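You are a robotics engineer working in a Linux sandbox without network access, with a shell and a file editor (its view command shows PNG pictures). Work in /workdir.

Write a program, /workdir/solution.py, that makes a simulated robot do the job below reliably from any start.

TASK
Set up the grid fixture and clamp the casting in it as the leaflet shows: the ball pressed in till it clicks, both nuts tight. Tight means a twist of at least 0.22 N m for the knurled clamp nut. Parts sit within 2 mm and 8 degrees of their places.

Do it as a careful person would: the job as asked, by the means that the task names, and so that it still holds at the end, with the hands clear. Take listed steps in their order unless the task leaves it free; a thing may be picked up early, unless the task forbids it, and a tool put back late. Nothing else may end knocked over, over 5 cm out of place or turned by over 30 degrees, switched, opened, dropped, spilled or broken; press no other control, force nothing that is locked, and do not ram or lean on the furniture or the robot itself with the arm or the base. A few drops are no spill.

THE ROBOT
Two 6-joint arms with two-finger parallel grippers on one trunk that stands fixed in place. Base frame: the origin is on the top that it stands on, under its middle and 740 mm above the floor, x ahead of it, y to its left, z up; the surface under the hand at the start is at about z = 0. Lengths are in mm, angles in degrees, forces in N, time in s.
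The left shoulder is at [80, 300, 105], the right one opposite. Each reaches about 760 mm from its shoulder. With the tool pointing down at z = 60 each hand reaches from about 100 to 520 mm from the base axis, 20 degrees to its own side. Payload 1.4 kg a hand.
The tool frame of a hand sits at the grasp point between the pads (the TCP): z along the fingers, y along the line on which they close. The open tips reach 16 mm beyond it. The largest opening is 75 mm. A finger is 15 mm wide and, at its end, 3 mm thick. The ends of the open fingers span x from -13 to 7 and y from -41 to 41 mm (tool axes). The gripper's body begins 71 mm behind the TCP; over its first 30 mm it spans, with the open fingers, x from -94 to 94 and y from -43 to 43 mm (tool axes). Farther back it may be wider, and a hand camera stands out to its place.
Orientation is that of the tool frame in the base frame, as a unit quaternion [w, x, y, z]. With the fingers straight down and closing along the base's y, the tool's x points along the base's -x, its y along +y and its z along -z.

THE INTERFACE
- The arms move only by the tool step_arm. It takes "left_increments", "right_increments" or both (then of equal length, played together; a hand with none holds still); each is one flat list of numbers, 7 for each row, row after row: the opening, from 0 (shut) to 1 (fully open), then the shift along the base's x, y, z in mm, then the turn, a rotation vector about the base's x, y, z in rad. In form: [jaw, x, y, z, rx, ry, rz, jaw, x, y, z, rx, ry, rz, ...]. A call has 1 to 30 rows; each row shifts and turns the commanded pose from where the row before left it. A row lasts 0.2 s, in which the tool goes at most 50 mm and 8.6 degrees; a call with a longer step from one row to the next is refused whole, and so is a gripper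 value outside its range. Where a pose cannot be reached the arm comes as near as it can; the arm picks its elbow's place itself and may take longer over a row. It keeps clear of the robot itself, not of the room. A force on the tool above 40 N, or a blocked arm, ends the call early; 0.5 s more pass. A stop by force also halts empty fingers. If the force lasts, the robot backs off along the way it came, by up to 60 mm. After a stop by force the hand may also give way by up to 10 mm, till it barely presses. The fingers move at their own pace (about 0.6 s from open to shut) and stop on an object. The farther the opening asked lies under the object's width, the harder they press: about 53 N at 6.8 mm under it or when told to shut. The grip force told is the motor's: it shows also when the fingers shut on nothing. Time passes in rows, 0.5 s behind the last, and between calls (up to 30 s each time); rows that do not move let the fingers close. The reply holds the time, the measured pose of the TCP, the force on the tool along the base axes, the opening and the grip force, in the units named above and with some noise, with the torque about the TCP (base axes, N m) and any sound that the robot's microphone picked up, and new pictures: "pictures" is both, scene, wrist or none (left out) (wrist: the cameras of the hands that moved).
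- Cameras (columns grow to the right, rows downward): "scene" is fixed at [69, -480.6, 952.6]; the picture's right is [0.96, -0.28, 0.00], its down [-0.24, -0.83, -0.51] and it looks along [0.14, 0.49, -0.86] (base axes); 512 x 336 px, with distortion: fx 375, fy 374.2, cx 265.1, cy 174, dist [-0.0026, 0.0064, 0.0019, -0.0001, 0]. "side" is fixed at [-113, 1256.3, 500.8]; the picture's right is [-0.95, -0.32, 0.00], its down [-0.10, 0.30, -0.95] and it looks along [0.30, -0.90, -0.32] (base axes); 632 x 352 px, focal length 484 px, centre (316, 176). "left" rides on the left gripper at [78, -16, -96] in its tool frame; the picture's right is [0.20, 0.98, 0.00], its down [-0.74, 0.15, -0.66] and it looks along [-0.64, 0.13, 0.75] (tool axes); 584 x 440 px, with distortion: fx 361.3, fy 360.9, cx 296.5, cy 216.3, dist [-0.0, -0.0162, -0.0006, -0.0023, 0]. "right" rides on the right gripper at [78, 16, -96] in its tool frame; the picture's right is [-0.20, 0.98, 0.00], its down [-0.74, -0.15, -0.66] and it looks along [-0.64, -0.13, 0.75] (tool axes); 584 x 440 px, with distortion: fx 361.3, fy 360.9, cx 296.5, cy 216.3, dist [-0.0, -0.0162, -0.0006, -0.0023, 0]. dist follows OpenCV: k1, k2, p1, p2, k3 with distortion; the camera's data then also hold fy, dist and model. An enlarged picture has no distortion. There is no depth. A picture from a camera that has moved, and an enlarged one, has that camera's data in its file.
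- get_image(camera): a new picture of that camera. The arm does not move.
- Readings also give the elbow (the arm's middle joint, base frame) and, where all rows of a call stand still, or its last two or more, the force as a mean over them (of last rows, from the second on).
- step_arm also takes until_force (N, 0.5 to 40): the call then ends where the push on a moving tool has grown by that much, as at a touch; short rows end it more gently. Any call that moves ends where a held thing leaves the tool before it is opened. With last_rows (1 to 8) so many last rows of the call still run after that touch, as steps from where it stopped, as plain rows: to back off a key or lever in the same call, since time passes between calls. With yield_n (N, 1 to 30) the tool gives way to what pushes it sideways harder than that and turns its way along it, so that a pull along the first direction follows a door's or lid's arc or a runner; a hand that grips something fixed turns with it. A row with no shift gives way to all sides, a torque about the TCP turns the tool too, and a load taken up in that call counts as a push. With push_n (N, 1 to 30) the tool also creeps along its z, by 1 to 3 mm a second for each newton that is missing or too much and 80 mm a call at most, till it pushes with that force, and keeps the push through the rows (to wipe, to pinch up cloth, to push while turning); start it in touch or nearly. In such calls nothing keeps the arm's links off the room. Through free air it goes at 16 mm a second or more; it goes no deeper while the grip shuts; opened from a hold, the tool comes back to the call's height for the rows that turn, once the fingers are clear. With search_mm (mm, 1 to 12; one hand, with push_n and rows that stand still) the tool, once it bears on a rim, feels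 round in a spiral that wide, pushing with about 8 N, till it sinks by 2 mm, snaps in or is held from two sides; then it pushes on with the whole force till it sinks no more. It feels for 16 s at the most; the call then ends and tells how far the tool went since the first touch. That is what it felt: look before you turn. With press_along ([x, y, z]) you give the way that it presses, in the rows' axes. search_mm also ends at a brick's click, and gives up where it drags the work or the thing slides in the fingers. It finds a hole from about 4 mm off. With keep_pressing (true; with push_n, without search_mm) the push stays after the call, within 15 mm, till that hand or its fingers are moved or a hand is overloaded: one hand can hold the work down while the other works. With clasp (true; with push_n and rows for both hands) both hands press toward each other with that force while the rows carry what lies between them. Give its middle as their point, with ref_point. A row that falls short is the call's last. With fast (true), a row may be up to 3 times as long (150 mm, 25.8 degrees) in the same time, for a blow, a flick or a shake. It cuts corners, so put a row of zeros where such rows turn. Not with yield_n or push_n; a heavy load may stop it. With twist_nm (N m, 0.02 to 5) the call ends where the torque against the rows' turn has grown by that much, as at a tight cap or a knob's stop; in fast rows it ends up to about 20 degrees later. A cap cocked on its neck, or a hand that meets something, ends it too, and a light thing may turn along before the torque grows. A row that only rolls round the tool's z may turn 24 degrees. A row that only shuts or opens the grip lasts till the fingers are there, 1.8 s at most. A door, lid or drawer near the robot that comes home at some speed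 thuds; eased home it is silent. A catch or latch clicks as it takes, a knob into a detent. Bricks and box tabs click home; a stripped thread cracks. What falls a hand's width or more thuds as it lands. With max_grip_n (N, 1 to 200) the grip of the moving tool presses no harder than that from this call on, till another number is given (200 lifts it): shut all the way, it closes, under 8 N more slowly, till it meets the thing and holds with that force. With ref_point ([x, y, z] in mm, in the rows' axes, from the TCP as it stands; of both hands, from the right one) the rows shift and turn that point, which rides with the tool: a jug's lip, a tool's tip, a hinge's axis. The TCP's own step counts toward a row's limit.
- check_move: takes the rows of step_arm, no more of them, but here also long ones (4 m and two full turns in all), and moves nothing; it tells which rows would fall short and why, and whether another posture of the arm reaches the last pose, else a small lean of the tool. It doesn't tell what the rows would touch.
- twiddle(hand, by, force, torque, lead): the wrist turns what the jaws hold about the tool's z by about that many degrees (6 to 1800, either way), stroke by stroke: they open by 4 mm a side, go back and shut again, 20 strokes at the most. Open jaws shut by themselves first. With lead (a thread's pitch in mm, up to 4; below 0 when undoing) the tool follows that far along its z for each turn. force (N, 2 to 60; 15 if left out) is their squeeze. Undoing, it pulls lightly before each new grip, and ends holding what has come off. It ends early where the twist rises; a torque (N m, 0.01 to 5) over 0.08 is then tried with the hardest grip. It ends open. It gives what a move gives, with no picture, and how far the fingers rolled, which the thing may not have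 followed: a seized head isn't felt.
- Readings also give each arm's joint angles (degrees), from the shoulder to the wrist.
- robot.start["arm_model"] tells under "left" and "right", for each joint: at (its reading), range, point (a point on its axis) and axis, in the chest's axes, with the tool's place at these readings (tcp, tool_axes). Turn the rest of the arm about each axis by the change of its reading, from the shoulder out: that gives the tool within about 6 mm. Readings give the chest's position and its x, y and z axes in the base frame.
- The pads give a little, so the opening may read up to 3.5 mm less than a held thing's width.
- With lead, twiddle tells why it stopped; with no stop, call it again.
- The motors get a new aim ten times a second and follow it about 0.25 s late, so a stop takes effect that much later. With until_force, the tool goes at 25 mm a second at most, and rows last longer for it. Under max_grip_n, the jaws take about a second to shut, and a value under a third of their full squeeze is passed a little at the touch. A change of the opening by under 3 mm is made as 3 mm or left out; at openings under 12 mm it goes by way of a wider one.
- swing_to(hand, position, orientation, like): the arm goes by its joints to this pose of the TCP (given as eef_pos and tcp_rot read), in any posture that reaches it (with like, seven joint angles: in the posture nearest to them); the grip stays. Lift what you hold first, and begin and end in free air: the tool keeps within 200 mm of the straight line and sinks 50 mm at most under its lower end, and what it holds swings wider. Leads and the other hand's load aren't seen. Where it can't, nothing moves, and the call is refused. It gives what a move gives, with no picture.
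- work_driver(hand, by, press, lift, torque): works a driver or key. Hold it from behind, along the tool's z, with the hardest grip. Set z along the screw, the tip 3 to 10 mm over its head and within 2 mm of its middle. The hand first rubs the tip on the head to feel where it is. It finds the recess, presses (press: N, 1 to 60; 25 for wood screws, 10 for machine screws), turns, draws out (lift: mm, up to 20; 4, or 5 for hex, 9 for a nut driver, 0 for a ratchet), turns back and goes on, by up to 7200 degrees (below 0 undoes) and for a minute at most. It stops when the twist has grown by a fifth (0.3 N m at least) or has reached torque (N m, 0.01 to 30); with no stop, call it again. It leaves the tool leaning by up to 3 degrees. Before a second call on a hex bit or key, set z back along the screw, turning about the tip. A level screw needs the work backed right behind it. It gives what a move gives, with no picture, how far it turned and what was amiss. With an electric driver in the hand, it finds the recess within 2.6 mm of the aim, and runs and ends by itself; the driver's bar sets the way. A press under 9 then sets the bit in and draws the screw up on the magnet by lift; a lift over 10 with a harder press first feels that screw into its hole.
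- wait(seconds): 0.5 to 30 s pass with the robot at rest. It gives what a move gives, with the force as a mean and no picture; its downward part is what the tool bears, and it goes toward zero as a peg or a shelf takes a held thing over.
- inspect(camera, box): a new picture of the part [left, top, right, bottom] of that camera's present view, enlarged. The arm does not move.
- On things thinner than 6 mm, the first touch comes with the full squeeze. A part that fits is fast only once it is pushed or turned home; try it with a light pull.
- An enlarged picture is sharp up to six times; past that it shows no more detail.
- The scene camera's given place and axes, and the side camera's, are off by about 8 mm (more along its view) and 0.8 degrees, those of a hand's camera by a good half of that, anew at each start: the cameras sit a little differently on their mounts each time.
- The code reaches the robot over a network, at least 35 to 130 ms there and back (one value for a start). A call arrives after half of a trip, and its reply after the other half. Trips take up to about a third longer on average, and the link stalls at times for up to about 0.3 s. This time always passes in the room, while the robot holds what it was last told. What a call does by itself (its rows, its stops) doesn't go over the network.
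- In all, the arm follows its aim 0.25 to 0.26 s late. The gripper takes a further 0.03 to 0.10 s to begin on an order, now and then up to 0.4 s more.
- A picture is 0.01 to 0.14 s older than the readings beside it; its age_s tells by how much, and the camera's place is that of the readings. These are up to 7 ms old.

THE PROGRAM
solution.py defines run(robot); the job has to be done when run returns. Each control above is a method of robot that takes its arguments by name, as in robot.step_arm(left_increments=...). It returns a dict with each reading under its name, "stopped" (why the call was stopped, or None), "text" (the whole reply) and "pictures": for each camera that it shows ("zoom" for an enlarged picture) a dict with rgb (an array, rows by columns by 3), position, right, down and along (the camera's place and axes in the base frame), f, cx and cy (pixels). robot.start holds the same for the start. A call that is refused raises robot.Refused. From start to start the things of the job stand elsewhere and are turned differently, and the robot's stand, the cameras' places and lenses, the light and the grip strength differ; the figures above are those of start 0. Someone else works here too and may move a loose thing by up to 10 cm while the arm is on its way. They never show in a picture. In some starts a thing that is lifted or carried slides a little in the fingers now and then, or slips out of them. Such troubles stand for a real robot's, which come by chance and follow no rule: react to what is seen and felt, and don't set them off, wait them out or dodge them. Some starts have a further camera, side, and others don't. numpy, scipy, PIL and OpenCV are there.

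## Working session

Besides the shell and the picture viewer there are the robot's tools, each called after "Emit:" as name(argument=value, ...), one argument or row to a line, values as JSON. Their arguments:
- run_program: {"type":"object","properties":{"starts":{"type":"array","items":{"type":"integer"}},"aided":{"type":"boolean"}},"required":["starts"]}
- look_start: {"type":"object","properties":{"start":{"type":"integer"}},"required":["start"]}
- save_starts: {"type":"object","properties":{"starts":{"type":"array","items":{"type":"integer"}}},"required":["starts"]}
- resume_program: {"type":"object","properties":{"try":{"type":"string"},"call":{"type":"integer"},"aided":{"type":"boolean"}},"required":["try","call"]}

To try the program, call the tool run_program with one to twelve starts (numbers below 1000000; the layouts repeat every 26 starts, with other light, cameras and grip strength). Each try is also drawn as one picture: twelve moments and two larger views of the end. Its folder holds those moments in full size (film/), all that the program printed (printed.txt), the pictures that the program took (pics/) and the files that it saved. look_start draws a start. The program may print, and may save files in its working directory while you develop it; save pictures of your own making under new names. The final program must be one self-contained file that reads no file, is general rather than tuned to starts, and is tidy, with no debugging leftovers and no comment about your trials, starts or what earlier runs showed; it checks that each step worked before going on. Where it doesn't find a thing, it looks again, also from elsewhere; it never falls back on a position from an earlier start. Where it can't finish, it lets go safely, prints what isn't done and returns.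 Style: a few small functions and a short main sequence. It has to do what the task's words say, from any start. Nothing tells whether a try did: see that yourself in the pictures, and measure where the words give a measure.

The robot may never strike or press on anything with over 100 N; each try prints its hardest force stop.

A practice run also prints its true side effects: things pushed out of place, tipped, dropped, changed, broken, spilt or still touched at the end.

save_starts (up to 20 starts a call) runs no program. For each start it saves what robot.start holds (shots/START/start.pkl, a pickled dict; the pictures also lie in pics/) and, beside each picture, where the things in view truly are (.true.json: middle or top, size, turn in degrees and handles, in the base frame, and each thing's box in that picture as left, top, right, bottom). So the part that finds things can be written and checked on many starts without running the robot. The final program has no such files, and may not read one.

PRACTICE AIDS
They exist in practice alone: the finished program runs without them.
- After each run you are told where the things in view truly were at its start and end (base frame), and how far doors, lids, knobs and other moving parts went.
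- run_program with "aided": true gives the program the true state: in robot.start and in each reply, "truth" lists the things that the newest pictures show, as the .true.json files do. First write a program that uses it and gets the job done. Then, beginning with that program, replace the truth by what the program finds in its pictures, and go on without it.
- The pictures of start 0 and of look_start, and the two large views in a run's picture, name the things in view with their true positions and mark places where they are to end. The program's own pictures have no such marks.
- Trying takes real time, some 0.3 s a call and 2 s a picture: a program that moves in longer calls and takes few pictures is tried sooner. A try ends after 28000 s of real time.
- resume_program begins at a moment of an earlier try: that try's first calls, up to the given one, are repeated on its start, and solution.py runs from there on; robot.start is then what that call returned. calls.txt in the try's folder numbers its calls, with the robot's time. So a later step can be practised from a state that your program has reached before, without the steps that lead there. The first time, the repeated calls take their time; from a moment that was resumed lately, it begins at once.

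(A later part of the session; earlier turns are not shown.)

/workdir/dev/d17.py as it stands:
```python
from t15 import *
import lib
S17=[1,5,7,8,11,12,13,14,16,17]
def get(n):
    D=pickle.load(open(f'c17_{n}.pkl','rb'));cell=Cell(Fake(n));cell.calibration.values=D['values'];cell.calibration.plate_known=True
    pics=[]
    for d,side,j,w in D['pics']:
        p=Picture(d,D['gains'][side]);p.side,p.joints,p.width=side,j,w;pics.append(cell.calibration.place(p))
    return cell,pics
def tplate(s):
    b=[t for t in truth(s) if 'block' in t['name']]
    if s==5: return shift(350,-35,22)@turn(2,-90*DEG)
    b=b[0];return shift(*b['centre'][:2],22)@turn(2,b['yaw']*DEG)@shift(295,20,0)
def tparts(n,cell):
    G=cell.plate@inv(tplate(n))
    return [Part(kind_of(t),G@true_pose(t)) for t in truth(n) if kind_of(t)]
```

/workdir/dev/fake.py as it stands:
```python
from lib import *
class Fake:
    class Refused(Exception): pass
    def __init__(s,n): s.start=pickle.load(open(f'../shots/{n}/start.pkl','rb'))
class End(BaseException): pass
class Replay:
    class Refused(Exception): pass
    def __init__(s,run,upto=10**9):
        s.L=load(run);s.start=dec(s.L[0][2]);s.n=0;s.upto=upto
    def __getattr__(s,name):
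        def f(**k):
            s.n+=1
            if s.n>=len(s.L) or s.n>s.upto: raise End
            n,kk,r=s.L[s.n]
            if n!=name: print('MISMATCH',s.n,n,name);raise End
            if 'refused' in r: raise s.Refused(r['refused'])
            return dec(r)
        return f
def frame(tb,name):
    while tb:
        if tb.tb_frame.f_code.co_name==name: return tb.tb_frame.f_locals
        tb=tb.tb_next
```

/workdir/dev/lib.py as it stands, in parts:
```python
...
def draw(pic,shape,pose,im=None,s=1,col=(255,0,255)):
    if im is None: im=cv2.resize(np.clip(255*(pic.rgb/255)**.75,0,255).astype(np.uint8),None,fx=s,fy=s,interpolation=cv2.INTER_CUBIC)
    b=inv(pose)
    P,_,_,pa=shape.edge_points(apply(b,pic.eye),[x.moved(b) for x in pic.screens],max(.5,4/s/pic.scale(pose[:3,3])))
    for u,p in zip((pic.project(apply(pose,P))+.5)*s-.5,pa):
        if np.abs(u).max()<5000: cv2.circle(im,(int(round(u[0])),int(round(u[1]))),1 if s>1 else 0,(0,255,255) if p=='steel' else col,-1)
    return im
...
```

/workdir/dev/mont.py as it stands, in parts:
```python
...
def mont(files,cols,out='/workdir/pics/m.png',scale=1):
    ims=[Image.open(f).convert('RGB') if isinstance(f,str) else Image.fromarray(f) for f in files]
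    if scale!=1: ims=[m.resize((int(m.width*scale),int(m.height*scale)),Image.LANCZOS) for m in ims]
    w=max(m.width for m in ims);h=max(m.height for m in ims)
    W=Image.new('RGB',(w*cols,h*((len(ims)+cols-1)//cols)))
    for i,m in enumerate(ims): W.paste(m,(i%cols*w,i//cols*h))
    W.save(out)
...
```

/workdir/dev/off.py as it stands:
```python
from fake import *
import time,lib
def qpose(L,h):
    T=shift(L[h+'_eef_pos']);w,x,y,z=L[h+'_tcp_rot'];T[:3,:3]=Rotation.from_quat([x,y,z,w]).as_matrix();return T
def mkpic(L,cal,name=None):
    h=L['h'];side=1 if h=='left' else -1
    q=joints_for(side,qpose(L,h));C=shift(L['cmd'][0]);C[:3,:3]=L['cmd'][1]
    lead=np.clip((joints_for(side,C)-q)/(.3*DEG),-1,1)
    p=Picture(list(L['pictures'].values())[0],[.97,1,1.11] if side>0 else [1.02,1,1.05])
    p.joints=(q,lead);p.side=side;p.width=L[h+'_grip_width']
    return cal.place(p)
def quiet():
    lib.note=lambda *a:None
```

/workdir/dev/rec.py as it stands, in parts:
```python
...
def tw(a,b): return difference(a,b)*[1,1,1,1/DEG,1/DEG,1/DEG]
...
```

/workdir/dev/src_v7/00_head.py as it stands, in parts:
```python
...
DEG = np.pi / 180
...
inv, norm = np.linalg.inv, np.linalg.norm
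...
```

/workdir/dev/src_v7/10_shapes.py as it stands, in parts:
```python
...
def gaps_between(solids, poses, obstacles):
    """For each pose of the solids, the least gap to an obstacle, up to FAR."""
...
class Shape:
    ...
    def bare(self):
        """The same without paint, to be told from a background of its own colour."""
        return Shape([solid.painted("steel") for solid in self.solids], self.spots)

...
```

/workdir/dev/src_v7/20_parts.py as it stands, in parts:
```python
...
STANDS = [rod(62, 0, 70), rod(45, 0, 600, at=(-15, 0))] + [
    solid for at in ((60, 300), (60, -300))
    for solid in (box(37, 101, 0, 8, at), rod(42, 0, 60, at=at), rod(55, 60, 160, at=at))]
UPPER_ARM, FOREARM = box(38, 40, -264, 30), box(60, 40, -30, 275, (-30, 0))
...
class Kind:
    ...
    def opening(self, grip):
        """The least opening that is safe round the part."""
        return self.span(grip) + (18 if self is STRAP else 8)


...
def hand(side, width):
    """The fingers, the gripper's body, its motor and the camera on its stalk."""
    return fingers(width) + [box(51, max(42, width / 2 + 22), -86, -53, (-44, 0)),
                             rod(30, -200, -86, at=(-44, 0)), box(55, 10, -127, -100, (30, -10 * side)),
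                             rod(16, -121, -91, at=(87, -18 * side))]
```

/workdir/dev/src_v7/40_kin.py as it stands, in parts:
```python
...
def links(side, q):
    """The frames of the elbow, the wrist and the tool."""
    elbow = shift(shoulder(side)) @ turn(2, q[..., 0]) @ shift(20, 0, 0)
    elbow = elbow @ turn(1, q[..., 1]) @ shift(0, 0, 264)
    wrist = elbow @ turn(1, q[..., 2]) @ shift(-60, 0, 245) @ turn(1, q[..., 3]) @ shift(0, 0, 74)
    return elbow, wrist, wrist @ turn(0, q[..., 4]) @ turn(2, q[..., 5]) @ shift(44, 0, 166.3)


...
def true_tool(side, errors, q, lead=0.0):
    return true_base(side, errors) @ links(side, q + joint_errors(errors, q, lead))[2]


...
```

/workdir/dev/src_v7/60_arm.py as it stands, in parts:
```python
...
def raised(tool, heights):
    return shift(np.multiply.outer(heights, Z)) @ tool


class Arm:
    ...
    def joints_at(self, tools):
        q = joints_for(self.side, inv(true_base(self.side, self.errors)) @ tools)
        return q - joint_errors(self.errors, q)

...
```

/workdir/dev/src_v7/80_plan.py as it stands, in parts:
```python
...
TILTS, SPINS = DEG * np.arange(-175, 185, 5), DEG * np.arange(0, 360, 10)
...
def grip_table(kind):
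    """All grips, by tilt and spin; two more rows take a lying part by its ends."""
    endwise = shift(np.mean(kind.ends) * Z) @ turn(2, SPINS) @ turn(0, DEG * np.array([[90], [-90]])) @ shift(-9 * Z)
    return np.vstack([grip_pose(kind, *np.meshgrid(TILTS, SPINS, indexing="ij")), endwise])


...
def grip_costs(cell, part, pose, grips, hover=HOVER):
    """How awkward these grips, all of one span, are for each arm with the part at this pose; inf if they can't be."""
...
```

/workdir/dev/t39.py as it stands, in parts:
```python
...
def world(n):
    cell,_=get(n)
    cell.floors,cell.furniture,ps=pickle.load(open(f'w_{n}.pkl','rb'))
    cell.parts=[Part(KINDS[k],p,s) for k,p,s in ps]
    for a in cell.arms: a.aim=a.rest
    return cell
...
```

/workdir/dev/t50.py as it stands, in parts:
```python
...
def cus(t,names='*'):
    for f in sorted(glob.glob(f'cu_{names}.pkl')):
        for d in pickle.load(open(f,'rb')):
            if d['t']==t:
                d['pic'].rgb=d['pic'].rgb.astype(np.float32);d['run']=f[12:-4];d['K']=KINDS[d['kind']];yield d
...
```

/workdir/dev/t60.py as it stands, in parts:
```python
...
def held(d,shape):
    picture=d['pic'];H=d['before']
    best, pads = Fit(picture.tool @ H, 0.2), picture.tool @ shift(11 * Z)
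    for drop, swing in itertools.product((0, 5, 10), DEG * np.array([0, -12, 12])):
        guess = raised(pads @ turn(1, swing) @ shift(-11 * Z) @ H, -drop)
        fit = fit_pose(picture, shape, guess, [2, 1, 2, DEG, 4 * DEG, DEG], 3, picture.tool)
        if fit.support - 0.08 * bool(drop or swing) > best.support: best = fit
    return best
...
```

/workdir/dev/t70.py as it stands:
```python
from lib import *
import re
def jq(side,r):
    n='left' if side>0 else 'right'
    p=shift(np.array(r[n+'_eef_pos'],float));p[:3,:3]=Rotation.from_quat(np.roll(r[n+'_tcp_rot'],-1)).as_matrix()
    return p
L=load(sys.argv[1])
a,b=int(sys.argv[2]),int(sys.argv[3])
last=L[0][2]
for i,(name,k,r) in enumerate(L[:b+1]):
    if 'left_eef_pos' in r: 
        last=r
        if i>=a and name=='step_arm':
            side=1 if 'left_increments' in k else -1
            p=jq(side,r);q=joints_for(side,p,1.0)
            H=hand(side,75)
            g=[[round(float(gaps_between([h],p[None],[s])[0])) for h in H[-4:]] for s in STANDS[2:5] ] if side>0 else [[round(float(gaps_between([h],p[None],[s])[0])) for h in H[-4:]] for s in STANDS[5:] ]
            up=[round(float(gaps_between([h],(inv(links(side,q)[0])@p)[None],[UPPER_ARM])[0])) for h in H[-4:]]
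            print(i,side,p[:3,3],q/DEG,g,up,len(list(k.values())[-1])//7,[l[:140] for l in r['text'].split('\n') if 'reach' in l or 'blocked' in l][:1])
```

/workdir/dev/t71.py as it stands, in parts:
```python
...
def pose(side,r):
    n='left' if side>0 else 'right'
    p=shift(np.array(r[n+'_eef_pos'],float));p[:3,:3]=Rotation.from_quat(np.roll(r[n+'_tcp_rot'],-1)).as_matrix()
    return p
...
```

```bash
cd /workdir/dev && export OMP_NUM_THREADS=1 OPENBLAS_NUM_THREADS=1 && python3 t70.py 032_start27 465 520 | cut -c1-300; grep -n "\] leg" /workdir/runs/032_start27/notes.txt | cut -c1-200 | tail -9;  grep -n "\] leg" /workdir/runs/032_start33/notes.txt | cut -c1-200 | tail -22; cat t39.py
```

```text
472 -1 [ 177.9 -202.3   82.9] [ 27.76 -23.22 132.04  76.21 -25.33 -95.19] [[40, 40, 40, 40], [40, 40, 40, 40], [36, 40, 40, 40]] [40, 40, 40, 40] 8 ["stopped in row 8 (right hand): the arm was blocked (arm near the robot's body); the commanded pose is now the measured one"]
500 -1 [ 171.2 -528.1  258.8] [-64.01 -14.97  88.25  76.08   0.1    0.38] [[40, 40, 40, 40], [40, 40, 40, 40], [40, 40, 40, 40]] [40, 40, 40, 40] 27 []
219:[365 0] leg tooling ball 29.0 right from [124.42 138.57   9.  ] 0 tilt 45 to [ 284.63 -121.29   22.  ] 1 tilt 45 span 18
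247:[409 941] leg casting 20.0 right from [ 417.32 -287.7    16.55] 1 tilt 5 to [342.82 -30.11  36.  ] 1 tilt 5 span 44
262:[436 0] leg strap clamp 20.0 right from [169.44  50.74   6.46] 1 tilt 0 to [ 344.62 -120.09   43.  ] 1 tilt 0 span 24
286:[470 0] leg strap clamp 33.0 right from [ 138.11 -201.04    7.06] 1 tilt 30 to [341.03  59.87  43.  ] 1 tilt 30 span 24
393:[575 0] leg strap clamp 71.0 right from [ 138.11 -201.04    7.06] 1 tilt 15 to [125.47  85.58   0.  ] 1 tilt 15 span 24
517:[699 0] leg strap clamp 79.0 right from [ 137.07 -200.26    7.33] 1 tilt 10 to [190.46  86.88   0.  ] 1 tilt 10 span 24
537:[718 0] leg strap clamp 22.0 left from [180.46  86.68   7.  ] 1 tilt 5 to [341.03  59.87  43.  ] 1 tilt 5 span 24
565:[742 0] leg clamp nut 17.0 right from [ 336.97 -456.72   13.05] 1 tilt 5 to [ 344.62 -120.09   62.  ] 1 tilt 5 span 32
753:[897 0] leg clamp nut 20.0 right from [ 159.36 -282.54   13.48] 1 tilt 20 to [341.03  59.87  62.  ] 1 tilt 20 span 32
135:[228 459] leg rest pad 57.0 right from [311.92   1.9   33.  ] 0 tilt 45 to [352.11  21.57  22.  ] 1 tilt 45 span 22
151:[254 0] leg locating pin 19.0 right from [496.65 -90.39  20.95] 1 tilt 15 to [381.9   -8.64  22.  ] 1 tilt 15 span 18
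168:[282 0] leg locating pin 39.0 left from [143.86 262.37  20.92] 1 tilt 10 to [381.47 -68.64  22.  ] 1 tilt 10 span 18
182:[294 0] leg locating pin 44.0 right from [143.86 262.37  20.92] 1 tilt 50 to [381.47 -68.64  22.  ] 1 tilt 50 span 18
205:[317 0] leg locating pin 74.0 left from [142.94 262.32  23.23] 1 tilt 20 to [381.47 -68.64  22.  ] 1 tilt 20 span 18
222:[332 0] leg locating pin 55.0 left from [142.94 262.32  23.23] 1 tilt 15 to [381.47 -68.64  22.  ] 1 tilt 15 span 18
245:[353 0] leg locating pin 82.0 left from [142.94 262.32  23.23] 1 tilt 20 to [381.47 -68.64  22.  ] 1 tilt 20 span 18
264:[370 0] leg locating pin 68.0 left from [142.94 262.32  23.23] 1 tilt 15 to [381.47 -68.64  22.  ] 1 tilt 15 span 18
282:[386 0] leg locating pin 68.0 left from [142.94 262.32  23.23] 1 tilt 15 to [381.47 -68.64  22.  ] 1 tilt 15 span 18
320:[422 0] leg locating pin 72.0 left from [142.94 262.32  23.23] 1 tilt 25 to [136.69 -36.9   14.  ] 1 tilt 25 span 18
338:[438 0] leg locating pin 67.0 left from [142.94 262.32  23.23] 1 tilt 15 to [381.47 -68.64  22.  ] 1 tilt 15 span 18
356:[456 0] leg locating pin 89.0 left from [142.44 262.49  21.48] 1 tilt 20 to [381.47 -68.64  22.  ] 1 tilt 20 span 18
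388:[484 0] leg heel post 19.0 left from [305.83 467.23  20.85] 1 tilt 5 to [352.53  81.57  22.  ] 1 tilt 5 span 18
415:[507 0] leg heel post 22.0 right from [239.16 206.67  21.01] 1 tilt 30 to [ 350.83 -158.43   22.  ] 1 tilt 30 span 18
447:[535 0] leg tooling ball 57.0 right from [178.09  67.16   8.48] 0 tilt 3 to [137.11  23.1    9.  ] 0 tilt 5 span 18
468:[555 0] leg tooling ball 29.0 right from [137.06  16.1    9.  ] 0 tilt 45 to [ 291.05 -128.     22.  ] 1 tilt 45 span 18
553:[631 0] leg casting 20.0 right from [ 413.77 -335.71   15.87] 1 tilt 15 to [351.68 -38.43  36.  ] 1 tilt 15 span 44
610:[673 0] leg strap clamp 21.0 right from [ 283.99 -399.14    6.9 ] 1 tilt 20 to [352.32  51.57  43.  ] 1 tilt 20 span 24
636:[695 0] leg strap clamp 28.0 right from [ 433.13 -215.84    6.27] 1 tilt 5 to [ 351.04 -128.43   43.  ] 1 tilt 5 span 24
664:[719 0] leg clamp nut 18.0 right from [ 206.62 -132.59   13.95] 1 tilt 5 to [ 351.04 -128.43   62.  ] 1 tilt 5 span 32
851:[874 0] leg clamp nut 20.0 right from [ 156.29 -286.93   13.42] 1 tilt 20 to [352.32  51.57  62.  ] 1 tilt 20 span 32
866:[887 0] leg clamp nut 23.0 right from [ 156.29 -286.93   13.42] 1 tilt 25 to [352.32  51.57  62.  ] 1 tilt 25 span 32
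from d17 import *
def world(n):
    cell,_=get(n)
    cell.floors,cell.furniture,ps=pickle.load(open(f'w_{n}.pkl','rb'))
    cell.parts=[Part(KINDS[k],p,s) for k,p,s in ps]
    for a in cell.arms: a.aim=a.rest
    return cell
if __name__=='__main__':
  for n in map(int,sys.argv[1:]):
    cell=world(n);print('== start',n)
    for kind in KINDS:
        while cell.free_places(kind):
            t=time.time()
            try: leg=choose_leg(cell,kind,0)
            except Trouble as e: print('TROUBLE',e);break
            leg.part.pose=leg.target;leg.part.place=leg.place
            if time.time()-t>2: print('   took',round(time.time()-t,1))
```

```bash
cd /workdir/dev && export OMP_NUM_THREADS=1 OPENBLAS_NUM_THREADS=1 && sed -n '286,292p;388,402p;510,537p' /workdir/runs/032_start27/notes.txt | cut -c1-220; cat > t74.py <<'EOF'
from t39 import *
def own(arm,q,op):
    tools,el=true_tool(arm.side,arm.errors,q),links(arm.side,q)[0]
    H=hand(arm.side,op)
    return np.minimum(gaps_between(H,tools,STANDS),gaps_between(H,inv(el)@tools,[UPPER_ARM]))
for n in map(int,sys.argv[1:]):
    cell=world(n)
    for part in cell.parts:
        b=part.body
        if np.hypot(b[0]-60,abs(b[1])-300)>190 and norm(b[:2])>190: continue
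        grips=grip_table(part.kind)[:-2]
        c=grip_costs(cell,part,part.pose,grips)
        print(n,part.kind.name,b,round(part.pose[2,2]))
        for s,arm in enumerate(cell.arms):
            idx=np.argwhere(c[s]<120)
            if not len(idx): continue
            T=part.pose@grips[idx[:,0],idx[:,1]];cc=c[s][idx[:,0],idx[:,1]]
            g0=own(arm,arm.joints_at(T),part.kind.opening(grips[0,0]));g1=own(arm,arm.joints_at(raised(T,42)),75);g2=own(arm,arm.joints_at(T),75)
            for name,tot in (('old',cc),('new',cc+2.5*np.clip(22-np.minimum(g0,g1),0,None))):
                for i in np.argsort(tot)[:2]:
                    print('   ',arm.name,name,round(tot[i]),'own',round(g0[i]),round(g1[i]),round(g2[i]),'tilt',round(TILTS[idx[i,0]]/DEG),(arm.joints_at(T[i])/DEG).round())
EOF
python3 t74.py 1 7 12 14
```

```text
[470 0] leg strap clamp 33.0 right from [ 138.11 -201.04    7.06] 1 tilt 30 to [341.03  59.87  43.  ] 1 tilt 30 span 24
[471 0]   > check_move None ['every row is in reach']
[472 1071]   > step_arm stopped in row 8 (right hand): the arm was blocked (arm near the robot's body); the commanded pose is now the measured one ['stops so far: 1', "stopped in row 8 (right hand): the arm was blocked (
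[472 1071] TROUBLE the right arm: stopped in row 8 (right hand): the arm was blocked (arm near the robot's body); the commanded pose is now the measured one
[473 0]   > check_move None ["right hand would fall short: row 12, 13, 14, 15, 16, 17, 18, 19, 20, 21, 22, 23, 24, 25, 26, 27, 28, 29, 30 (row 12: the arm would meet the robot's body; short by 6.0 mm and 2.0 degrees; no 
[474 0]   > check_move None ["right hand would fall short: row 13, 14, 15, 16, 17, 18, 19, 20, 21, 22, 23, 24, 25, 26, 27, 28, 29, 30 (row 13: the arm would meet the robot's body; short by 7.0 mm and 0.0 degrees; no clea
[475 0]   > check_move None ["right hand would fall short: row 12, 13, 14, 15, 16, 17, 18, 19, 20, 21, 22, 23, 24, 25, 26, 27, 28, 29, 30 (row 12: the arm would meet the robot's body; short by 9.0 mm and 3.0 degrees; no 
[571 0]   > check_move None ["right hand would fall short: row 21, 22, 23, 24, 25, 26, 27, 28, 29, 30 (row 21: the arm would meet the robot's body; short by 4.0 mm and 2.0 degrees; no clear posture reaches the last pose 
[572 0]   > check_move None ["right hand would fall short: row 18, 19, 20, 21, 22, 23, 24, 25, 26, 27, 28, 29, 30 (row 18: the arm would meet the robot's body; short by 3.0 mm and 0.0 degrees; no clear posture reaches th
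[573 0]   > check_move None ["right hand would fall short: row 12, 13, 14, 15, 16, 17, 18, 19, 20, 21, 22, 23, 24, 25, 26, 27, 28, 29, 30 (row 12: the arm would meet the robot's body; short by 18.0 mm and 7.0 degrees; no
[574 0]   > check_move None ["right hand would fall short: row 18, 19, 20, 21, 22, 23, 24, 25, 26, 27, 28, 29, 30 (row 18: the arm would meet the robot's body; short by 10.0 mm and 0.0 degrees; no clear posture reaches t
[575 0]   > check_move None ['every row is in reach']
[575 0] leg strap clamp 71.0 right from [ 138.11 -201.04    7.06] 1 tilt 15 to [125.47  85.58   0.  ] 1 tilt 15 span 24
[576 0]   > check_move None ['every row is in reach']
[577 1114]   > step_arm None ['stops so far: 1']
[578 1119]   > step_arm None ['stops so far: 1']
[580 0] loose strap clamp 0.81 0.82 [-1.02  0.81  0.27  0.03  0.02  0.18]
[581 0]   > check_move None ["right hand would fall short: row 26, 27, 28, 29, 30 (row 26: the arm would meet the robot's body; short by 3.0 mm and 0.0 degrees; no clear posture reaches the last pose from here; it does w
[582 0]   > check_move None ["right hand would fall short: row 13, 14, 15, 16, 17, 18, 19, 20, 21, 22, 23, 24, 25, 26, 27, 28, 29, 30 (row 13: the arm would meet the robot's body; short by 6.0 mm and 0.0 degrees; no clea
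[583 0]   > check_move None ["right hand would fall short: row 12, 13, 14, 15, 16, 17, 18, 19, 20, 21, 22, 23, 24, 25, 26, 27, 28, 29, 30 (row 12: the arm would meet the robot's body; short by 4.0 mm and 1.0 degrees; no 
[584 0]   > check_move None ["right hand would fall short: row 12, 13, 14, 15, 16, 17, 18, 19, 20, 21, 22, 23, 24, 25, 26, 27, 28, 29, 30 (row 12: the arm would meet the robot's body; short by 10.0 mm and 4.0 degrees; no
[585 0]   > check_move None ["right hand would fall short: row 12, 13, 14, 15, 16, 17, 18, 19, 20, 21, 22, 23, 24, 25, 26, 27, 28, 29, 30 (row 12: the arm would meet the robot's body; short by 7.0 mm and 3.0 degrees; no 
[693 0]   > check_move None ["right hand would fall short: row 13, 14, 15, 16, 17, 18, 19, 20, 21, 22, 23, 24, 25, 26, 27, 28, 29, 30 (row 13: the arm would meet the robot's body; short by 4.0 mm and 0.0 degrees; no clea
[694 0]   > check_move None ["right hand would fall short: row 16, 17, 18, 19, 20, 21, 22, 23, 24, 25, 26, 27, 28, 29, 30 (row 16: the arm would meet the robot's body; short by 6.0 mm and 0.0 degrees; no clear posture re
[695 0]   > check_move None ["right hand would fall short: row 24, 25, 26, 27, 28, 29, 30 (row 24: the arm would meet the robot's body; short by 5.0 mm and 2.0 degrees; no clear posture reaches the last pose from here; i
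[696 0]   > check_move None ["right hand would fall short: row 13, 14, 15, 16, 17, 18, 19, 20, 21, 22, 23, 24, 25, 26, 27, 28, 29, 30 (row 13: the arm would meet the robot's body; short by 7.0 mm and 0.0 degrees; no clea
[697 0]   > check_move None ["right hand would fall short: row 12, 13, 14, 15, 16, 17, 18, 19, 20, 21, 22, 23, 24, 25, 26, 27, 28, 29, 30 (row 12: the arm would meet the robot's body; short by 18.0 mm and 7.0 degrees; no
[698 0]   > check_move None ["right hand would fall short: row 16, 17, 18, 19, 20, 21, 22, 23, 24, 25, 26, 27, 28, 29, 30 (row 16: the arm would meet the robot's body; short by 9.0 mm and 0.0 degrees; no clear posture re
[699 0]   > check_move None ['every row is in reach']
[699 0] leg strap clamp 79.0 right from [ 137.07 -200.26    7.33] 1 tilt 10 to [190.46  86.88   0.  ] 1 tilt 10 span 24
[700 0]   > check_move None ['every row is in reach']
[701 1165]   > step_arm None ['stops so far: 1']
[702 1170]   > step_arm None ['stops so far: 1']
[704 0] loose strap clamp 0.79 0.79 [ 0.24 -0.27 -0.41 -0.01 -0.01  0.02]
[705 0]   > check_move None ['every row is in reach']
[706 1176]   > step_arm None ['stops so far: 1']
[706 1176]   at grip 52 [-0.42  0.62  0.42  0.11  0.12 -0.08] [0.  0.3 0.2]
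[707 1178]   > step_arm None ['stops so far: 1']
[708 1179]   > step_arm None ['stops so far: 1']
[709 0]   > check_move None ['every row is in reach']
[710 1183]   > step_arm None ['stops so far: 1']
[711 1188]   > step_arm None ['stops so far: 1']
[712 0]   held 0.66 142 [ 3.23 -0.13  0.21  1.15  0.59 -0.41]
[713 1192]   > step_arm None ['stops so far: 1']
[714 1193]   > step_arm None ['stops so far: 1']
[715 1196]   > step_arm None ['stops so far: 1']
[716 0]   > check_move None ['every row is in reach']
[717 1203]   > step_arm None ['stops so far: 1']
[718 0]   > check_move None ['every row is in reach']
[718 0] leg strap clamp 22.0 left from [180.46  86.68   7.  ] 1 tilt 5 to [341.03  59.87  43.  ] 1 tilt 5 span 24
1 strap clamp [ 138.23 -201.63    6.91] 1
    left old 15 own 17 40 17 tilt -45 [-73.  36.  86.  26.  38.  52.]
    left old 17 own 23 39 26 tilt 30 [-68.  51.  64.  57.  31. -94.]
    left new 17 own 23 39 26 tilt 30 [-68.  51.  64.  57.  31. -94.]
    left new 18 own 26 35 28 tilt 30 [-68.  60.  46.  71.  31. -83.]
    right old 10 own 23 24 23 tilt 10 [ 35.  -9. 141.  58.  -6.  27.]
    right old 10 own 24 21 24 tilt 15 [ 33.  -4. 138.  59.  -7.  25.]
    right new 10 own 23 24 23 tilt 10 [ 35.  -9. 141.  58.  -6.  27.]
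    right new 10 own 33 22 25 tilt 10 [ 31. -11. 142.  57.  -7.  33.]
1 strap clamp [170.52  50.79   6.09] 1
    left old 12 own 40 40 40 tilt 15 [-65.  28.  97.  65.   3.  -3.]
    left old 12 own 40 40 40 tilt 15 [-67.  28.  97.  66.   1.   4.]
    left new 12 own 40 40 40 tilt 15 [-65.  28.  97.  65.   3.  -3.]
    left new 12 own 40 40 40 tilt 15 [-67.  28.  97.  66.   1.   4.]
    right old 12 own 40 40 40 tilt -10 [71. 24. 98. 47. -1.  1.]
    right old 12 own 40 40 40 tilt -15 [ 71.  19. 105.  40.  -2.   1.]
    right new 12 own 40 40 40 tilt -10 [71. 24. 98. 47. -1.  1.]
    right new 12 own 40 40 40 tilt -15 [ 71.  19. 105.  40.  -2.   1.]
1 rest pad [220.76 206.86  20.53] 1
    left old 8 own 30 37 30 tilt 0 [-29.  -5. 131.  51.   1.  -5.]
    left old 8 own 17 23 17 tilt -5 [-31. -11. 134.  48.   1.   3.]
    left new 8 own 30 37 30 tilt 0 [-29.  -5. 131.  51.   1.  -5.]
    left new 8 own 36 40 36 tilt 0 [-27.  -6. 131.  51.   1. -13.]
    right old 9 own 40 40 40 tilt -25 [71. 46. 60. 47. -0.  4.]
    right old 10 own 40 40 40 tilt -25 [70. 47. 60. 48. -5. -6.]
    right new 9 own 40 40 40 tilt -25 [71. 46. 60. 47. -0.  4.]
    right new 10 own 40 40 40 tilt -25 [70. 47. 60. 48. -5. -6.]
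1 locating pin [199.07 329.65  20.92] 1
    left old 9 own 25 27 25 tilt 0 [ 20. -17. 140.  54.   1. -26.]
    left old 9 own 25 27 25 tilt 5 [ 22. -12. 137.  56.   4. -24.]
    left new 9 own 25 27 25 tilt 0 [ 20. -17. 140.  54.   1. -26.]
    left new 9 own 25 27 25 tilt 5 [ 22. -12. 137.  56.   4. -24.]
    right old 20 own 23 7 7 tilt -50 [78. 53. 60. 17.  6.  8.]
    right old 21 own 40 19 17 tilt -50 [ 74.  54.  58.  18. -13.  -8.]
    right new 29 own 40 19 17 tilt -50 [ 74.  54.  58.  18. -13.  -8.]
    right new 44 own 36 13 13 tilt -50 [76. 52. 60. 16. -3. -0.]
1 clamp nut [ 158.55 -282.04   13.39] 1
    left old 27 own 15 16 13 tilt -50 [-72.  55.  55.  35.  42.  50.]
    left new 45 own 15 16 13 tilt -50 [-72.  55.  55.  35.  42.  50.]
    right old 9 own 16 11 14 tilt 15 [-14. -11. 143.  62.  -7.  27.]
    right old 9 own 15 5 11 tilt 5 [ -9. -23. 147.  60.  -3.  33.]
    right new 32 own 17 13 17 tilt 25 [-18.  -0. 139.  65. -10.  22.]
    right new 37 own 16 11 14 tilt 15 [-14. -11. 143.  62.  -7.  27.]
7 locating pin [143.81 264.86  20.93] 1
    left old 12 own 12 1 8 tilt 20 [  5. -10. 142.  67.   8. -22.]
    left old 12 own 19 -3 4 tilt 30 [ 14.  -0. 140.  69.  13. -21.]
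    left new 61 own 13 2 10 tilt 25 [  7.  -4. 140.  68.  10. -19.]
    left new 63 own 10 3 10 tilt 30 [  8.   2. 138.  70.  11. -17.]
    right old 29 own 16 28 15 tilt -50 [ 71.  56.  49.  50. -48. -57.]
    right new 42 own 16 28 15 tilt -50 [ 71.  56.  49.  50. -48. -57.]
7 clamp nut [ 155.96 -288.16   13.35] 1
    right old 9 own 16 7 10 tilt 20 [-22.  -8. 143.  63. -10.  28.]
    right old 10 own 20 5 13 tilt 25 [-24.  -3. 141.  64. -12.  25.]
    right new 41 own 11 11 11 tilt 25 [-18.  -1. 140.  65. -10.  21.]
    right new 41 own 10 11 10 tilt 15 [-15. -12. 144.  62.  -7.  25.]
12 locating pin [ 211.89 -196.92   20.62] 1
    left old 10 own 40 40 40 tilt -20 [-71.  50.  53.  61.   0.   9.]
    left old 10 own 40 40 40 tilt -20 [-72.  50.  53.  61.  -3.  -1.]
    left new 10 own 40 40 40 tilt -20 [-71.  50.  53.  61.   0.   9.]
    left new 10 own 40 40 40 tilt -20 [-72.  50.  53.  61.  -3.  -1.]
    right old 9 own 40 40 40 tilt 0 [ 24. -13. 138.  55.   0.  75.]
    right old 9 own 40 40 40 tilt 5 [ 20. -11. 137.  55.  -5.  70.]
    right new 9 own 40 40 40 tilt 0 [ 24. -13. 138.  55.   0.  75.]
    right new 9 own 40 40 40 tilt 5 [ 20. -11. 137.  55.  -5.  70.]
14 locating pin [102.38 -57.37  20.91] 1
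    left old 9 own 20 20 20 tilt 0 [-78.  23.  96.  56.   1. -75.]
    left old 9 own 24 24 24 tilt 5 [-76.  24.  95.  57.   6. -72.]
    left new 9 own 24 24 24 tilt 5 [-76.  24.  95.  57.   6. -72.]
    left new 9 own 30 24 22 tilt 0 [-78.  21.  99.  55.   1. -85.]
    right old 9 own 15 8 -3 tilt -5 [ 78.   3. 122.  51.  -2.  -2.]
    right old 9 own 17 17 17 tilt 15 [ 61.  12. 117.  61. -14.  50.]
    right new 10 own 23 23 23 tilt 20 [ 59.  15. 115.  64. -18.  47.]
    right new 10 own 25 25 25 tilt 15 [ 57.  -7. 137.  49. -17.  97.]
14 locating pin [112.08  -8.2   20.89] 1
    left old 9 own 20 20 20 tilt 5 [-71.  11. 114.  51.   6. -88.]
    left old 9 own 29 25 24 tilt 0 [ -74.    9.  115.   51.    1. -101.]
    left new 9 own 29 25 24 tilt 0 [ -74.    9.  115.   51.    1. -101.]
    left new 9 own 33 29 29 tilt 5 [-71.   9. 116.  49.   6. -98.]
    right old 9 own 16 13 7 tilt 0 [ 74.  17. 106.  58.  -2.  24.]
    right old 9 own 21 14 11 tilt 5 [ 73.  21. 101.  63.  -4.  23.]
    right new 9 own 22 22 22 tilt 5 [ 66.   6. 120.  54.  -7.  96.]
    right new 9 own 27 27 27 tilt 10 [ 63.   6. 121.  52. -12.  93.]
14 rest pad [103.39 179.04  20.7 ] 1
    left old 10 own 14 19 14 tilt 20 [-59.   1. 131.  62.   7. -14.]
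    left old 11 own 12 17 12 tilt 20 [-63.   2. 130.  63.   5.  -9.]
    left new 23 own 18 22 22 tilt 30 [-62.  12. 125.  68.   6.  -7.]
    left new 23 own 17 20 17 tilt 25 [-63.   7. 127.  65.   5.  -8.]
    right old 19 own 13 13 13 tilt -50 [ 81.  18. 118.  -5.  -7.  -6.]
    right old 31 own 19 40 25 tilt 35 [ 67.  35.  93.  40. -35. 111.]
    right new 39 own 19 40 25 tilt 35 [ 67.  35.  93.  40. -35. 111.]
    right new 42 own 13 13 13 tilt -50 [ 81.  18. 118.  -5.  -7.  -6.]
```

```bash
cd /workdir/dev && export OMP_NUM_THREADS=1 OPENBLAS_NUM_THREADS=1 && cat t50.py t60.py t61.py coll.py | head -120; sed -n '95,125p' /workdir/runs/032_start41/notes.txt | cut -c1-200; grep -h "   held" /workdir/runs/032*/notes.txt | awk '{print $4}' | sort -n | awk '{a[NR]=$1} END {print NR,a[1],a[int(NR*.02)],a[int(NR*.1)],a[int(NR*.5)]}'
```

```text
from off import *
def cus(t,names='*'):
    for f in sorted(glob.glob(f'cu_{names}.pkl')):
        for d in pickle.load(open(f,'rb')):
            if d['t']==t:
                d['pic'].rgb=d['pic'].rgb.astype(np.float32);d['run']=f[12:-4];d['K']=KINDS[d['kind']];yield d
if __name__=='__main__':
    D=[d for d in cus('seated') if d['K'] is not NUT]
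    for k in KINDS[:-1]: print(k.name,np.array(sorted(d['sup'] for d in D if d['K'] is k)))
    D.sort(key=lambda d:d['sup']);ims=[]
    for d in D[:20]:
        im=draw(d['pic'],d['K'].shape,d['plate']@d['place']@shift(d['off']));cv2.putText(im,f"{d['run']} {d['n']} {d['sup']:.2f} {d['off']}",(5,25),0,.7,(255,0,0),2);ims.append(im)
    mont(ims,5,scale=.65)
from t50 import *
def held(d,shape):
    picture=d['pic'];H=d['before']
    best, pads = Fit(picture.tool @ H, 0.2), picture.tool @ shift(11 * Z)
    for drop, swing in itertools.product((0, 5, 10), DEG * np.array([0, -12, 12])):
        guess = raised(pads @ turn(1, swing) @ shift(-11 * Z) @ H, -drop)
        fit = fit_pose(picture, shape, guess, [2, 1, 2, DEG, 4 * DEG, DEG], 3, picture.tool)
        if fit.support - 0.08 * bool(drop or swing) > best.support: best = fit
    return best
if __name__=='__main__':
  D=list(cus('held',sys.argv[1]))
  for k in KINDS:
    print(k.name)
    for d in D:
        if d['K'] is not k: continue
        a,b=held(d,k.shape),held(d,k.shape.bare())
        tip=lambda f:apply(f.pose,[0,0,k.ends[0]])
        e=tip(b)-tip(a)
        print(f"  {d['run']:3}{d['n']:4} {a.support:.2f} {b.support:.2f}",e.round(1),'ang %.1f'%(np.arccos(min(1,a.pose[:3,2]@b.pose[:3,2]))/DEG),'<<<' if norm(e[:2])>1 else '',flush=True)
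from t60 import *
ims=[]
for run,ns in (('031_start36',(324,346,357)),('030_start12',(243,))):
    for d in cus('held',run):
        if d['n'] in ns:
            for sh in (d['K'].shape,d['K'].shape.bare()):
                f=held(d,sh);im=draw(d['pic'],sh,f.pose);cv2.putText(im,f"{d['n']} {f.support:.2f}",(5,25),0,.7,(255,0,0),2);ims.append(im)
mont(ims,4,scale=.8)
"""Replays runs and keeps the close-ups: SRC=src_v4 python3 coll.py 025_start1 ..."""
from fake import *
import lib,copy
def slim(p):
    p=copy.copy(p);p.rgb=p.rgb.astype(np.float16);return p
for name in sys.argv[1:]:
    lib.CHANCE=np.random.default_rng(0);lib.note=lambda *a:None
    R=Replay(name);out=[];st={}
    if not hasattr(lib,'O'): lib.O=(lib.Arm.close_up,lib.Arm.look,lib.sight_plate,lib.sight_seated,lib.sight_loose,lib.sight_held)
    O=lib.O
    def cu(s,p): st['zoom']=O[0](s,p);return st['zoom']
    def lk(s): st['wide']=O[1](s);return st['wide']
    def sp(c,a): st['plate']=O[2](c,a);return st['plate']
    def ss(c,a,p):
        b=p.pose.copy();r=O[3](c,a,p)
        out.append(dict(t='seated',n=R.n,kind=KINDS.index(p.kind),pic=slim(st['zoom']),plate=st['plate'],place=p.place,before=st['plate']@inv(c.plate)@b,sup=p.support,off=r[1]));return r
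    def sl(c,a,p):
        b=p.pose.copy();st['zoom']=None
        try: O[4](c,a,p)
        finally:
            if st['zoom'] is not None: out.append(dict(t='loose',n=R.n,kind=KINDS.index(p.kind),pic=slim(st['zoom']),before=b,pose=p.pose,sup=p.support,floors=c.floors,plate=c.plate))
    def sh(a):
        b=a.held.copy();O[5](a);out.append(dict(t='held',n=R.n,kind=KINDS.index(a.part.kind),pic=slim(st['zoom']),before=b,held=a.held))
    lib.Arm.close_up,lib.Arm.look,lib.sight_plate,lib.sight_seated,lib.sight_loose,lib.sight_held=cu,lk,sp,ss,sl,sh
    try: lib.run(R)
    except End: pass
    print(name,R.n,len(R.L),len(out),flush=True)
    pickle.dump(out,open(f'cu_{name}.pkl','wb'))
[157 0] leg rest pad 18.0 left from [463.18 452.04  20.79] 1 tilt 5 to [317.42  16.76  22.  ] 1 tilt 5 span 22
[158 0]   > check_move None ['every row is in reach']
[159 0]   > check_move None ['every row is in reach']
[164 0] loose rest pad 0.9 0.87 [-1.35  0.87  2.09  0.02 -0.01  0.  ]
[165 296]   at grip 40 [-0.89 -1.71 -1.58 -0.09  0.21  0.05] [6.1 2.7 0.4]
[168 0]   > check_move None ['every row is in reach']
[169 0]   > check_move None ['every row is in reach']
[172 0]   held 0.47 100 [ -4.17   0.21  -0.78  -0.02 -15.18  -0.  ]
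[173 0]   plate 1.0 846 [-0.3  -0.48 -0.27 -0.04 -0.04 -0.11]
[174 0] REFUSED step_arm row 2 steps farther than a row can; nothing moved
[176 0]   > check_move None ['every row is in reach']
[177 0]   > check_move None ['every row is in reach']
[180 0]   held 0.82 225 [ 1.57 -0.05 -0.72 -0.04 14.45  0.07]
[183 331] TROUBLE the left arm refused: row 2 steps farther than a row can; nothing moved
[183 331] leg rest pad 19.0 left from [461.83 452.91  22.89] 1 tilt 10 to [317.42  16.76  22.  ] 1 tilt 10 span 22
[184 0]   > check_move None ['every row is in reach']
[188 0] loose rest pad 0.82 0.88 [ 0.64  0.97 -0.2   0.01 -0.01 -0.  ]
[189 349]   at grip 40 [-0.03 -0.26  3.64  0.25 -0.48 -0.11] [-1.6  0.   0.4]
[192 0]   > check_move None ['every row is in reach']
[193 0]   > check_move None ['every row is in reach']
[196 0]   held 0.94 290 [ 0.26  0.23 -1.02 -0.38 -0.45  0.11]
[197 0]   plate 1.0 861 [-0.16 -0.15 -0.31 -0.06 -0.03  0.04]
[200 377]   over [ 0.71  0.51 -0.08  0.09 -0.06  0.01]
[201 383]   down [-0.28  1.17  5.03  0.04  0.14  0.04] [-2.1  2.1 -0.9]
[202 386]   home [ 1.33  0.09  1.44 -0.27 -0.08  0.36] [ 1.3 -1.7  1.4]
[205 0]   plate 1.0 942 [-0.1  -0.43 -0.53 -0.05 -0.   -0.02]
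[206 0]   seated rest pad 0.81 242 [-0.06 -0.07  0.78 -0.01  0.03 -0.  ] [0.81 0.81 0.82 0.22]
[207 0]   > check_move None ['every row is in reach']
[207 0] leg rest pad 20.0 left from [60.62 97.61 20.58] 1 tilt 5 to [347.46  76.74  22.  ] 1 tilt 5 span 22
[208 0]   > check_move None ['every row is in reach']
[212 0] loose rest pad 0.89 0.86 [-0.35 -1.46  1.38  0.    0.01 -0.  ]
192 0.4 0.46 0.63 0.84
```

```bash
cd /workdir/dev && export OMP_NUM_THREADS=1 OPENBLAS_NUM_THREADS=1 && (SRC=src_v7 timeout 560 python3 coll.py 032_start41 > coll1.log 2>&1 &) ; SRC=src_v7 timeout 560 python3 coll.py 032_start16; cat coll1.log; grep -H "   held" /workdir/runs/032*/notes.txt | awk '$4<0.62' | cut -c15-140
```

```text
The fixture is set up and the casting is clamped.
032_start16 905 906 86
The fixture is set up and the casting is clamped.
032_start41 829 830 73
032_start16/notes.txt:[253 0]   held 0.4 120 [ -3.95   0.49   2.91   0.03 -13.22  -0.06]
032_start16/notes.txt:[454 0]   held 0.61 359 [ 0.92 -0.55 -2.1   0.41  0.1  -0.62]
032_start27/notes.txt:[451 0]   held 0.54 127 [ 0.16 -0.16 -0.02  0.65 -0.09 -0.43]
032_start29/notes.txt:[322 0]   held 0.59 195 [-1.44  0.3  -3.31 -0.01  5.21 -0.51]
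032_start29/notes.txt:[385 0]   held 0.58 329 [ 1.73  0.1   5.93 -0.08  2.02 -0.55]
032_start29/notes.txt:[409 0]   held 0.46 108 [-0.38 -0.06  0.52  0.45 -0.38 -0.4 ]
032_start31/notes.txt:[428 0]   held 0.48 344 [ 0.19 -0.48  0.23  0.02 -0.89  0.19]
032_start31/notes.txt:[454 0]   held 0.43 95 [ 0.2  -0.5  -0.25  0.44  0.28 -0.1 ]
032_start32/notes.txt:[435 0]   held 0.5 123 [-0.03 -0.37 -0.41  0.61  0.45  0.28]
032_start33/notes.txt:[646 0]   held 0.49 327 [ 0.4   0.08 -1.07 -1.    0.47 -0.39]
032_start37/notes.txt:[545 0]   held 0.57 150 [ 0.16 -0.86  0.23  0.66 -0.05 -0.8 ]
032_start39/notes.txt:[376 0]   held 0.59 337 [ 0.26  0.32 -0.65 -0.03  1.59  0.11]
032_start39/notes.txt:[399 0]   held 0.49 117 [ 0.56  0.24 -1.23 -0.64  0.41 -0.28]
032_start41/notes.txt:[172 0]   held 0.47 100 [ -4.17   0.21  -0.78  -0.02 -15.18  -0.  ]
032_start41/notes.txt:[440 0]   held 0.53 328 [ 1.02  0.31 -1.98 -0.25  1.43 -0.02]
032_start42/notes.txt:[403 0]   held 0.58 305 [ 0.84 -1.02 -0.05  0.15 -0.19 -0.59]
032_start43/notes.txt:[391 0]   held 0.56 133 [ 0.58 -0.01 -0.17  0.91  0.31  0.31]
```

```bash
cd /workdir/dev && export OMP_NUM_THREADS=1 OPENBLAS_NUM_THREADS=1 && cat > t75.py <<'EOF'
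from t60 import *
ims=[]
for run,ns in (('032_start41',(172,180,196)),('032_start16',(253,))):
    for d in cus('held',run):
        if d['n'] in ns:
            for sh in (d['K'].shape,d['K'].shape.bare()):
                f=held(d,sh);im=draw(d['pic'],sh,f.pose);cv2.putText(im,f"{d['n']} {f.support:.2f}",(5,25),0,.7,(255,0,0),2);ims.append(im)
                print(run,d['n'],round(f.support,2),tw(inv(d['pic'].tool)@f.pose,d['before']))
mont(ims,4,scale=.8)
EOF
python3 t75.py; sed -n '/^\[24[0-9] /,/^\[29[0-9] /p' /workdir/runs/032_start16/notes.txt | grep -v check_move | cut -c1-150 | head -40
```

```text
032_start41 172 0.8 [-2.68  0.16 -1.32 -0.03 -0.67  0.09]
032_start41 172 0.47 [ -4.17   0.21  -0.77  -0.03 -15.19  -0.  ]
032_start41 180 0.76 [ 1.5  -0.03 -0.55 -0.05 14.53  0.09]
032_start41 180 0.82 [ 1.57 -0.05 -0.72 -0.04 14.45  0.07]
032_start41 196 0.84 [ 0.06  0.26 -0.62 -0.37 -0.35  0.13]
032_start41 196 0.94 [ 0.26  0.23 -1.02 -0.38 -0.45  0.11]
032_start16 253 0.74 [ -4.95   0.35   5.3   -0.06 -22.89   0.02]
032_start16 253 0.4 [ -3.93   0.5    2.88   0.02 -13.2   -0.05]
[244 0] loose rest pad 0.79 0.7 [-1.23 -0.15 -0.39  2.81  3.03 -0.61]
[245 524]   at grip 36 [ 0.57  0.03  0.17  0.12 -0.05 -0.02] [ 0.2 -0.5  0. ]
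[253 0]   held 0.4 120 [ -3.95   0.49   2.91   0.03 -13.22  -0.06]
[254 0]   plate 0.99 905 [ 1.51  0.31  0.75  0.04 -0.18 -0.25]
[257 552]   over [-1.26  0.47  0.03 -0.05  0.34  0.14]
[258 557]   down [ 3.76  1.47 14.86  0.54 -1.76 -0.17] [-1.4 -0.5  3.3]
[259 563]   down [ 3.39  0.82 15.06  0.25 -1.41 -0.27] [-1.7  0.1  2.5]
[260 569]   down [ 4.27  2.62 14.85  0.52 -1.76 -0.13] [-1.6 -0.6  3.6]
[261 575]   down [ 4.63  1.87 14.66  0.55 -1.76 -0.16] [-1.8 -0.1  3.1]
[264 0]   held 0.82 253 [ -2.24  -0.44   3.76   0.17 -12.31  -0.15]
[265 0]   plate 0.99 888 [ 1.31  0.82  0.73  0.02 -0.21 -0.12]
[268 597]   over [-0.27 -0.15  0.89 -0.11  0.03  0.08]
[269 603]   down [ 1.78  1.41 13.69  0.19 -1.    0.02] [-0.6  0.8  3.7]
[270 608]   down [-0.13  0.91  2.85 -0.21 -0.01 -0.  ] [ 0.7  0.8 -1.2]
[271 612]   home [ 0.53  0.1   0.01  0.01 -0.46 -0.14] [-0.9 -0.1 -0.2]
[274 0]   plate 1.0 552 [ 1.1   0.11  0.08  0.   -0.18 -0.07]
[275 0]   seated rest pad 0.81 180 [-0.15 -0.06  0.28 -0.57 -0.04  0.  ] [0.81 0.81 0.23 0.26]
[275 0] leg locating pin 19.0 right from [331.7   99.46  20.93] 1 tilt 15 to [420.52 -74.57  22.  ] 1 tilt 15 span 18
[281 0] loose locating pin 0.77 0.83 [-0.4   1.7   0.04  0.01  0.    0.  ]
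[282 634]   at grip 36 [ 0.25 -0.18  1.86  0.18 -0.11  0.18] [-2.2 -3.2 -0.7]
[289 0]   held 0.8 264 [ 0.   -0.06 -0.43 -0.16  0.28  0.04]
[290 0]   plate 1.0 687 [ 0.51  0.18 -0.35  0.02 -0.16 -0.06]
```

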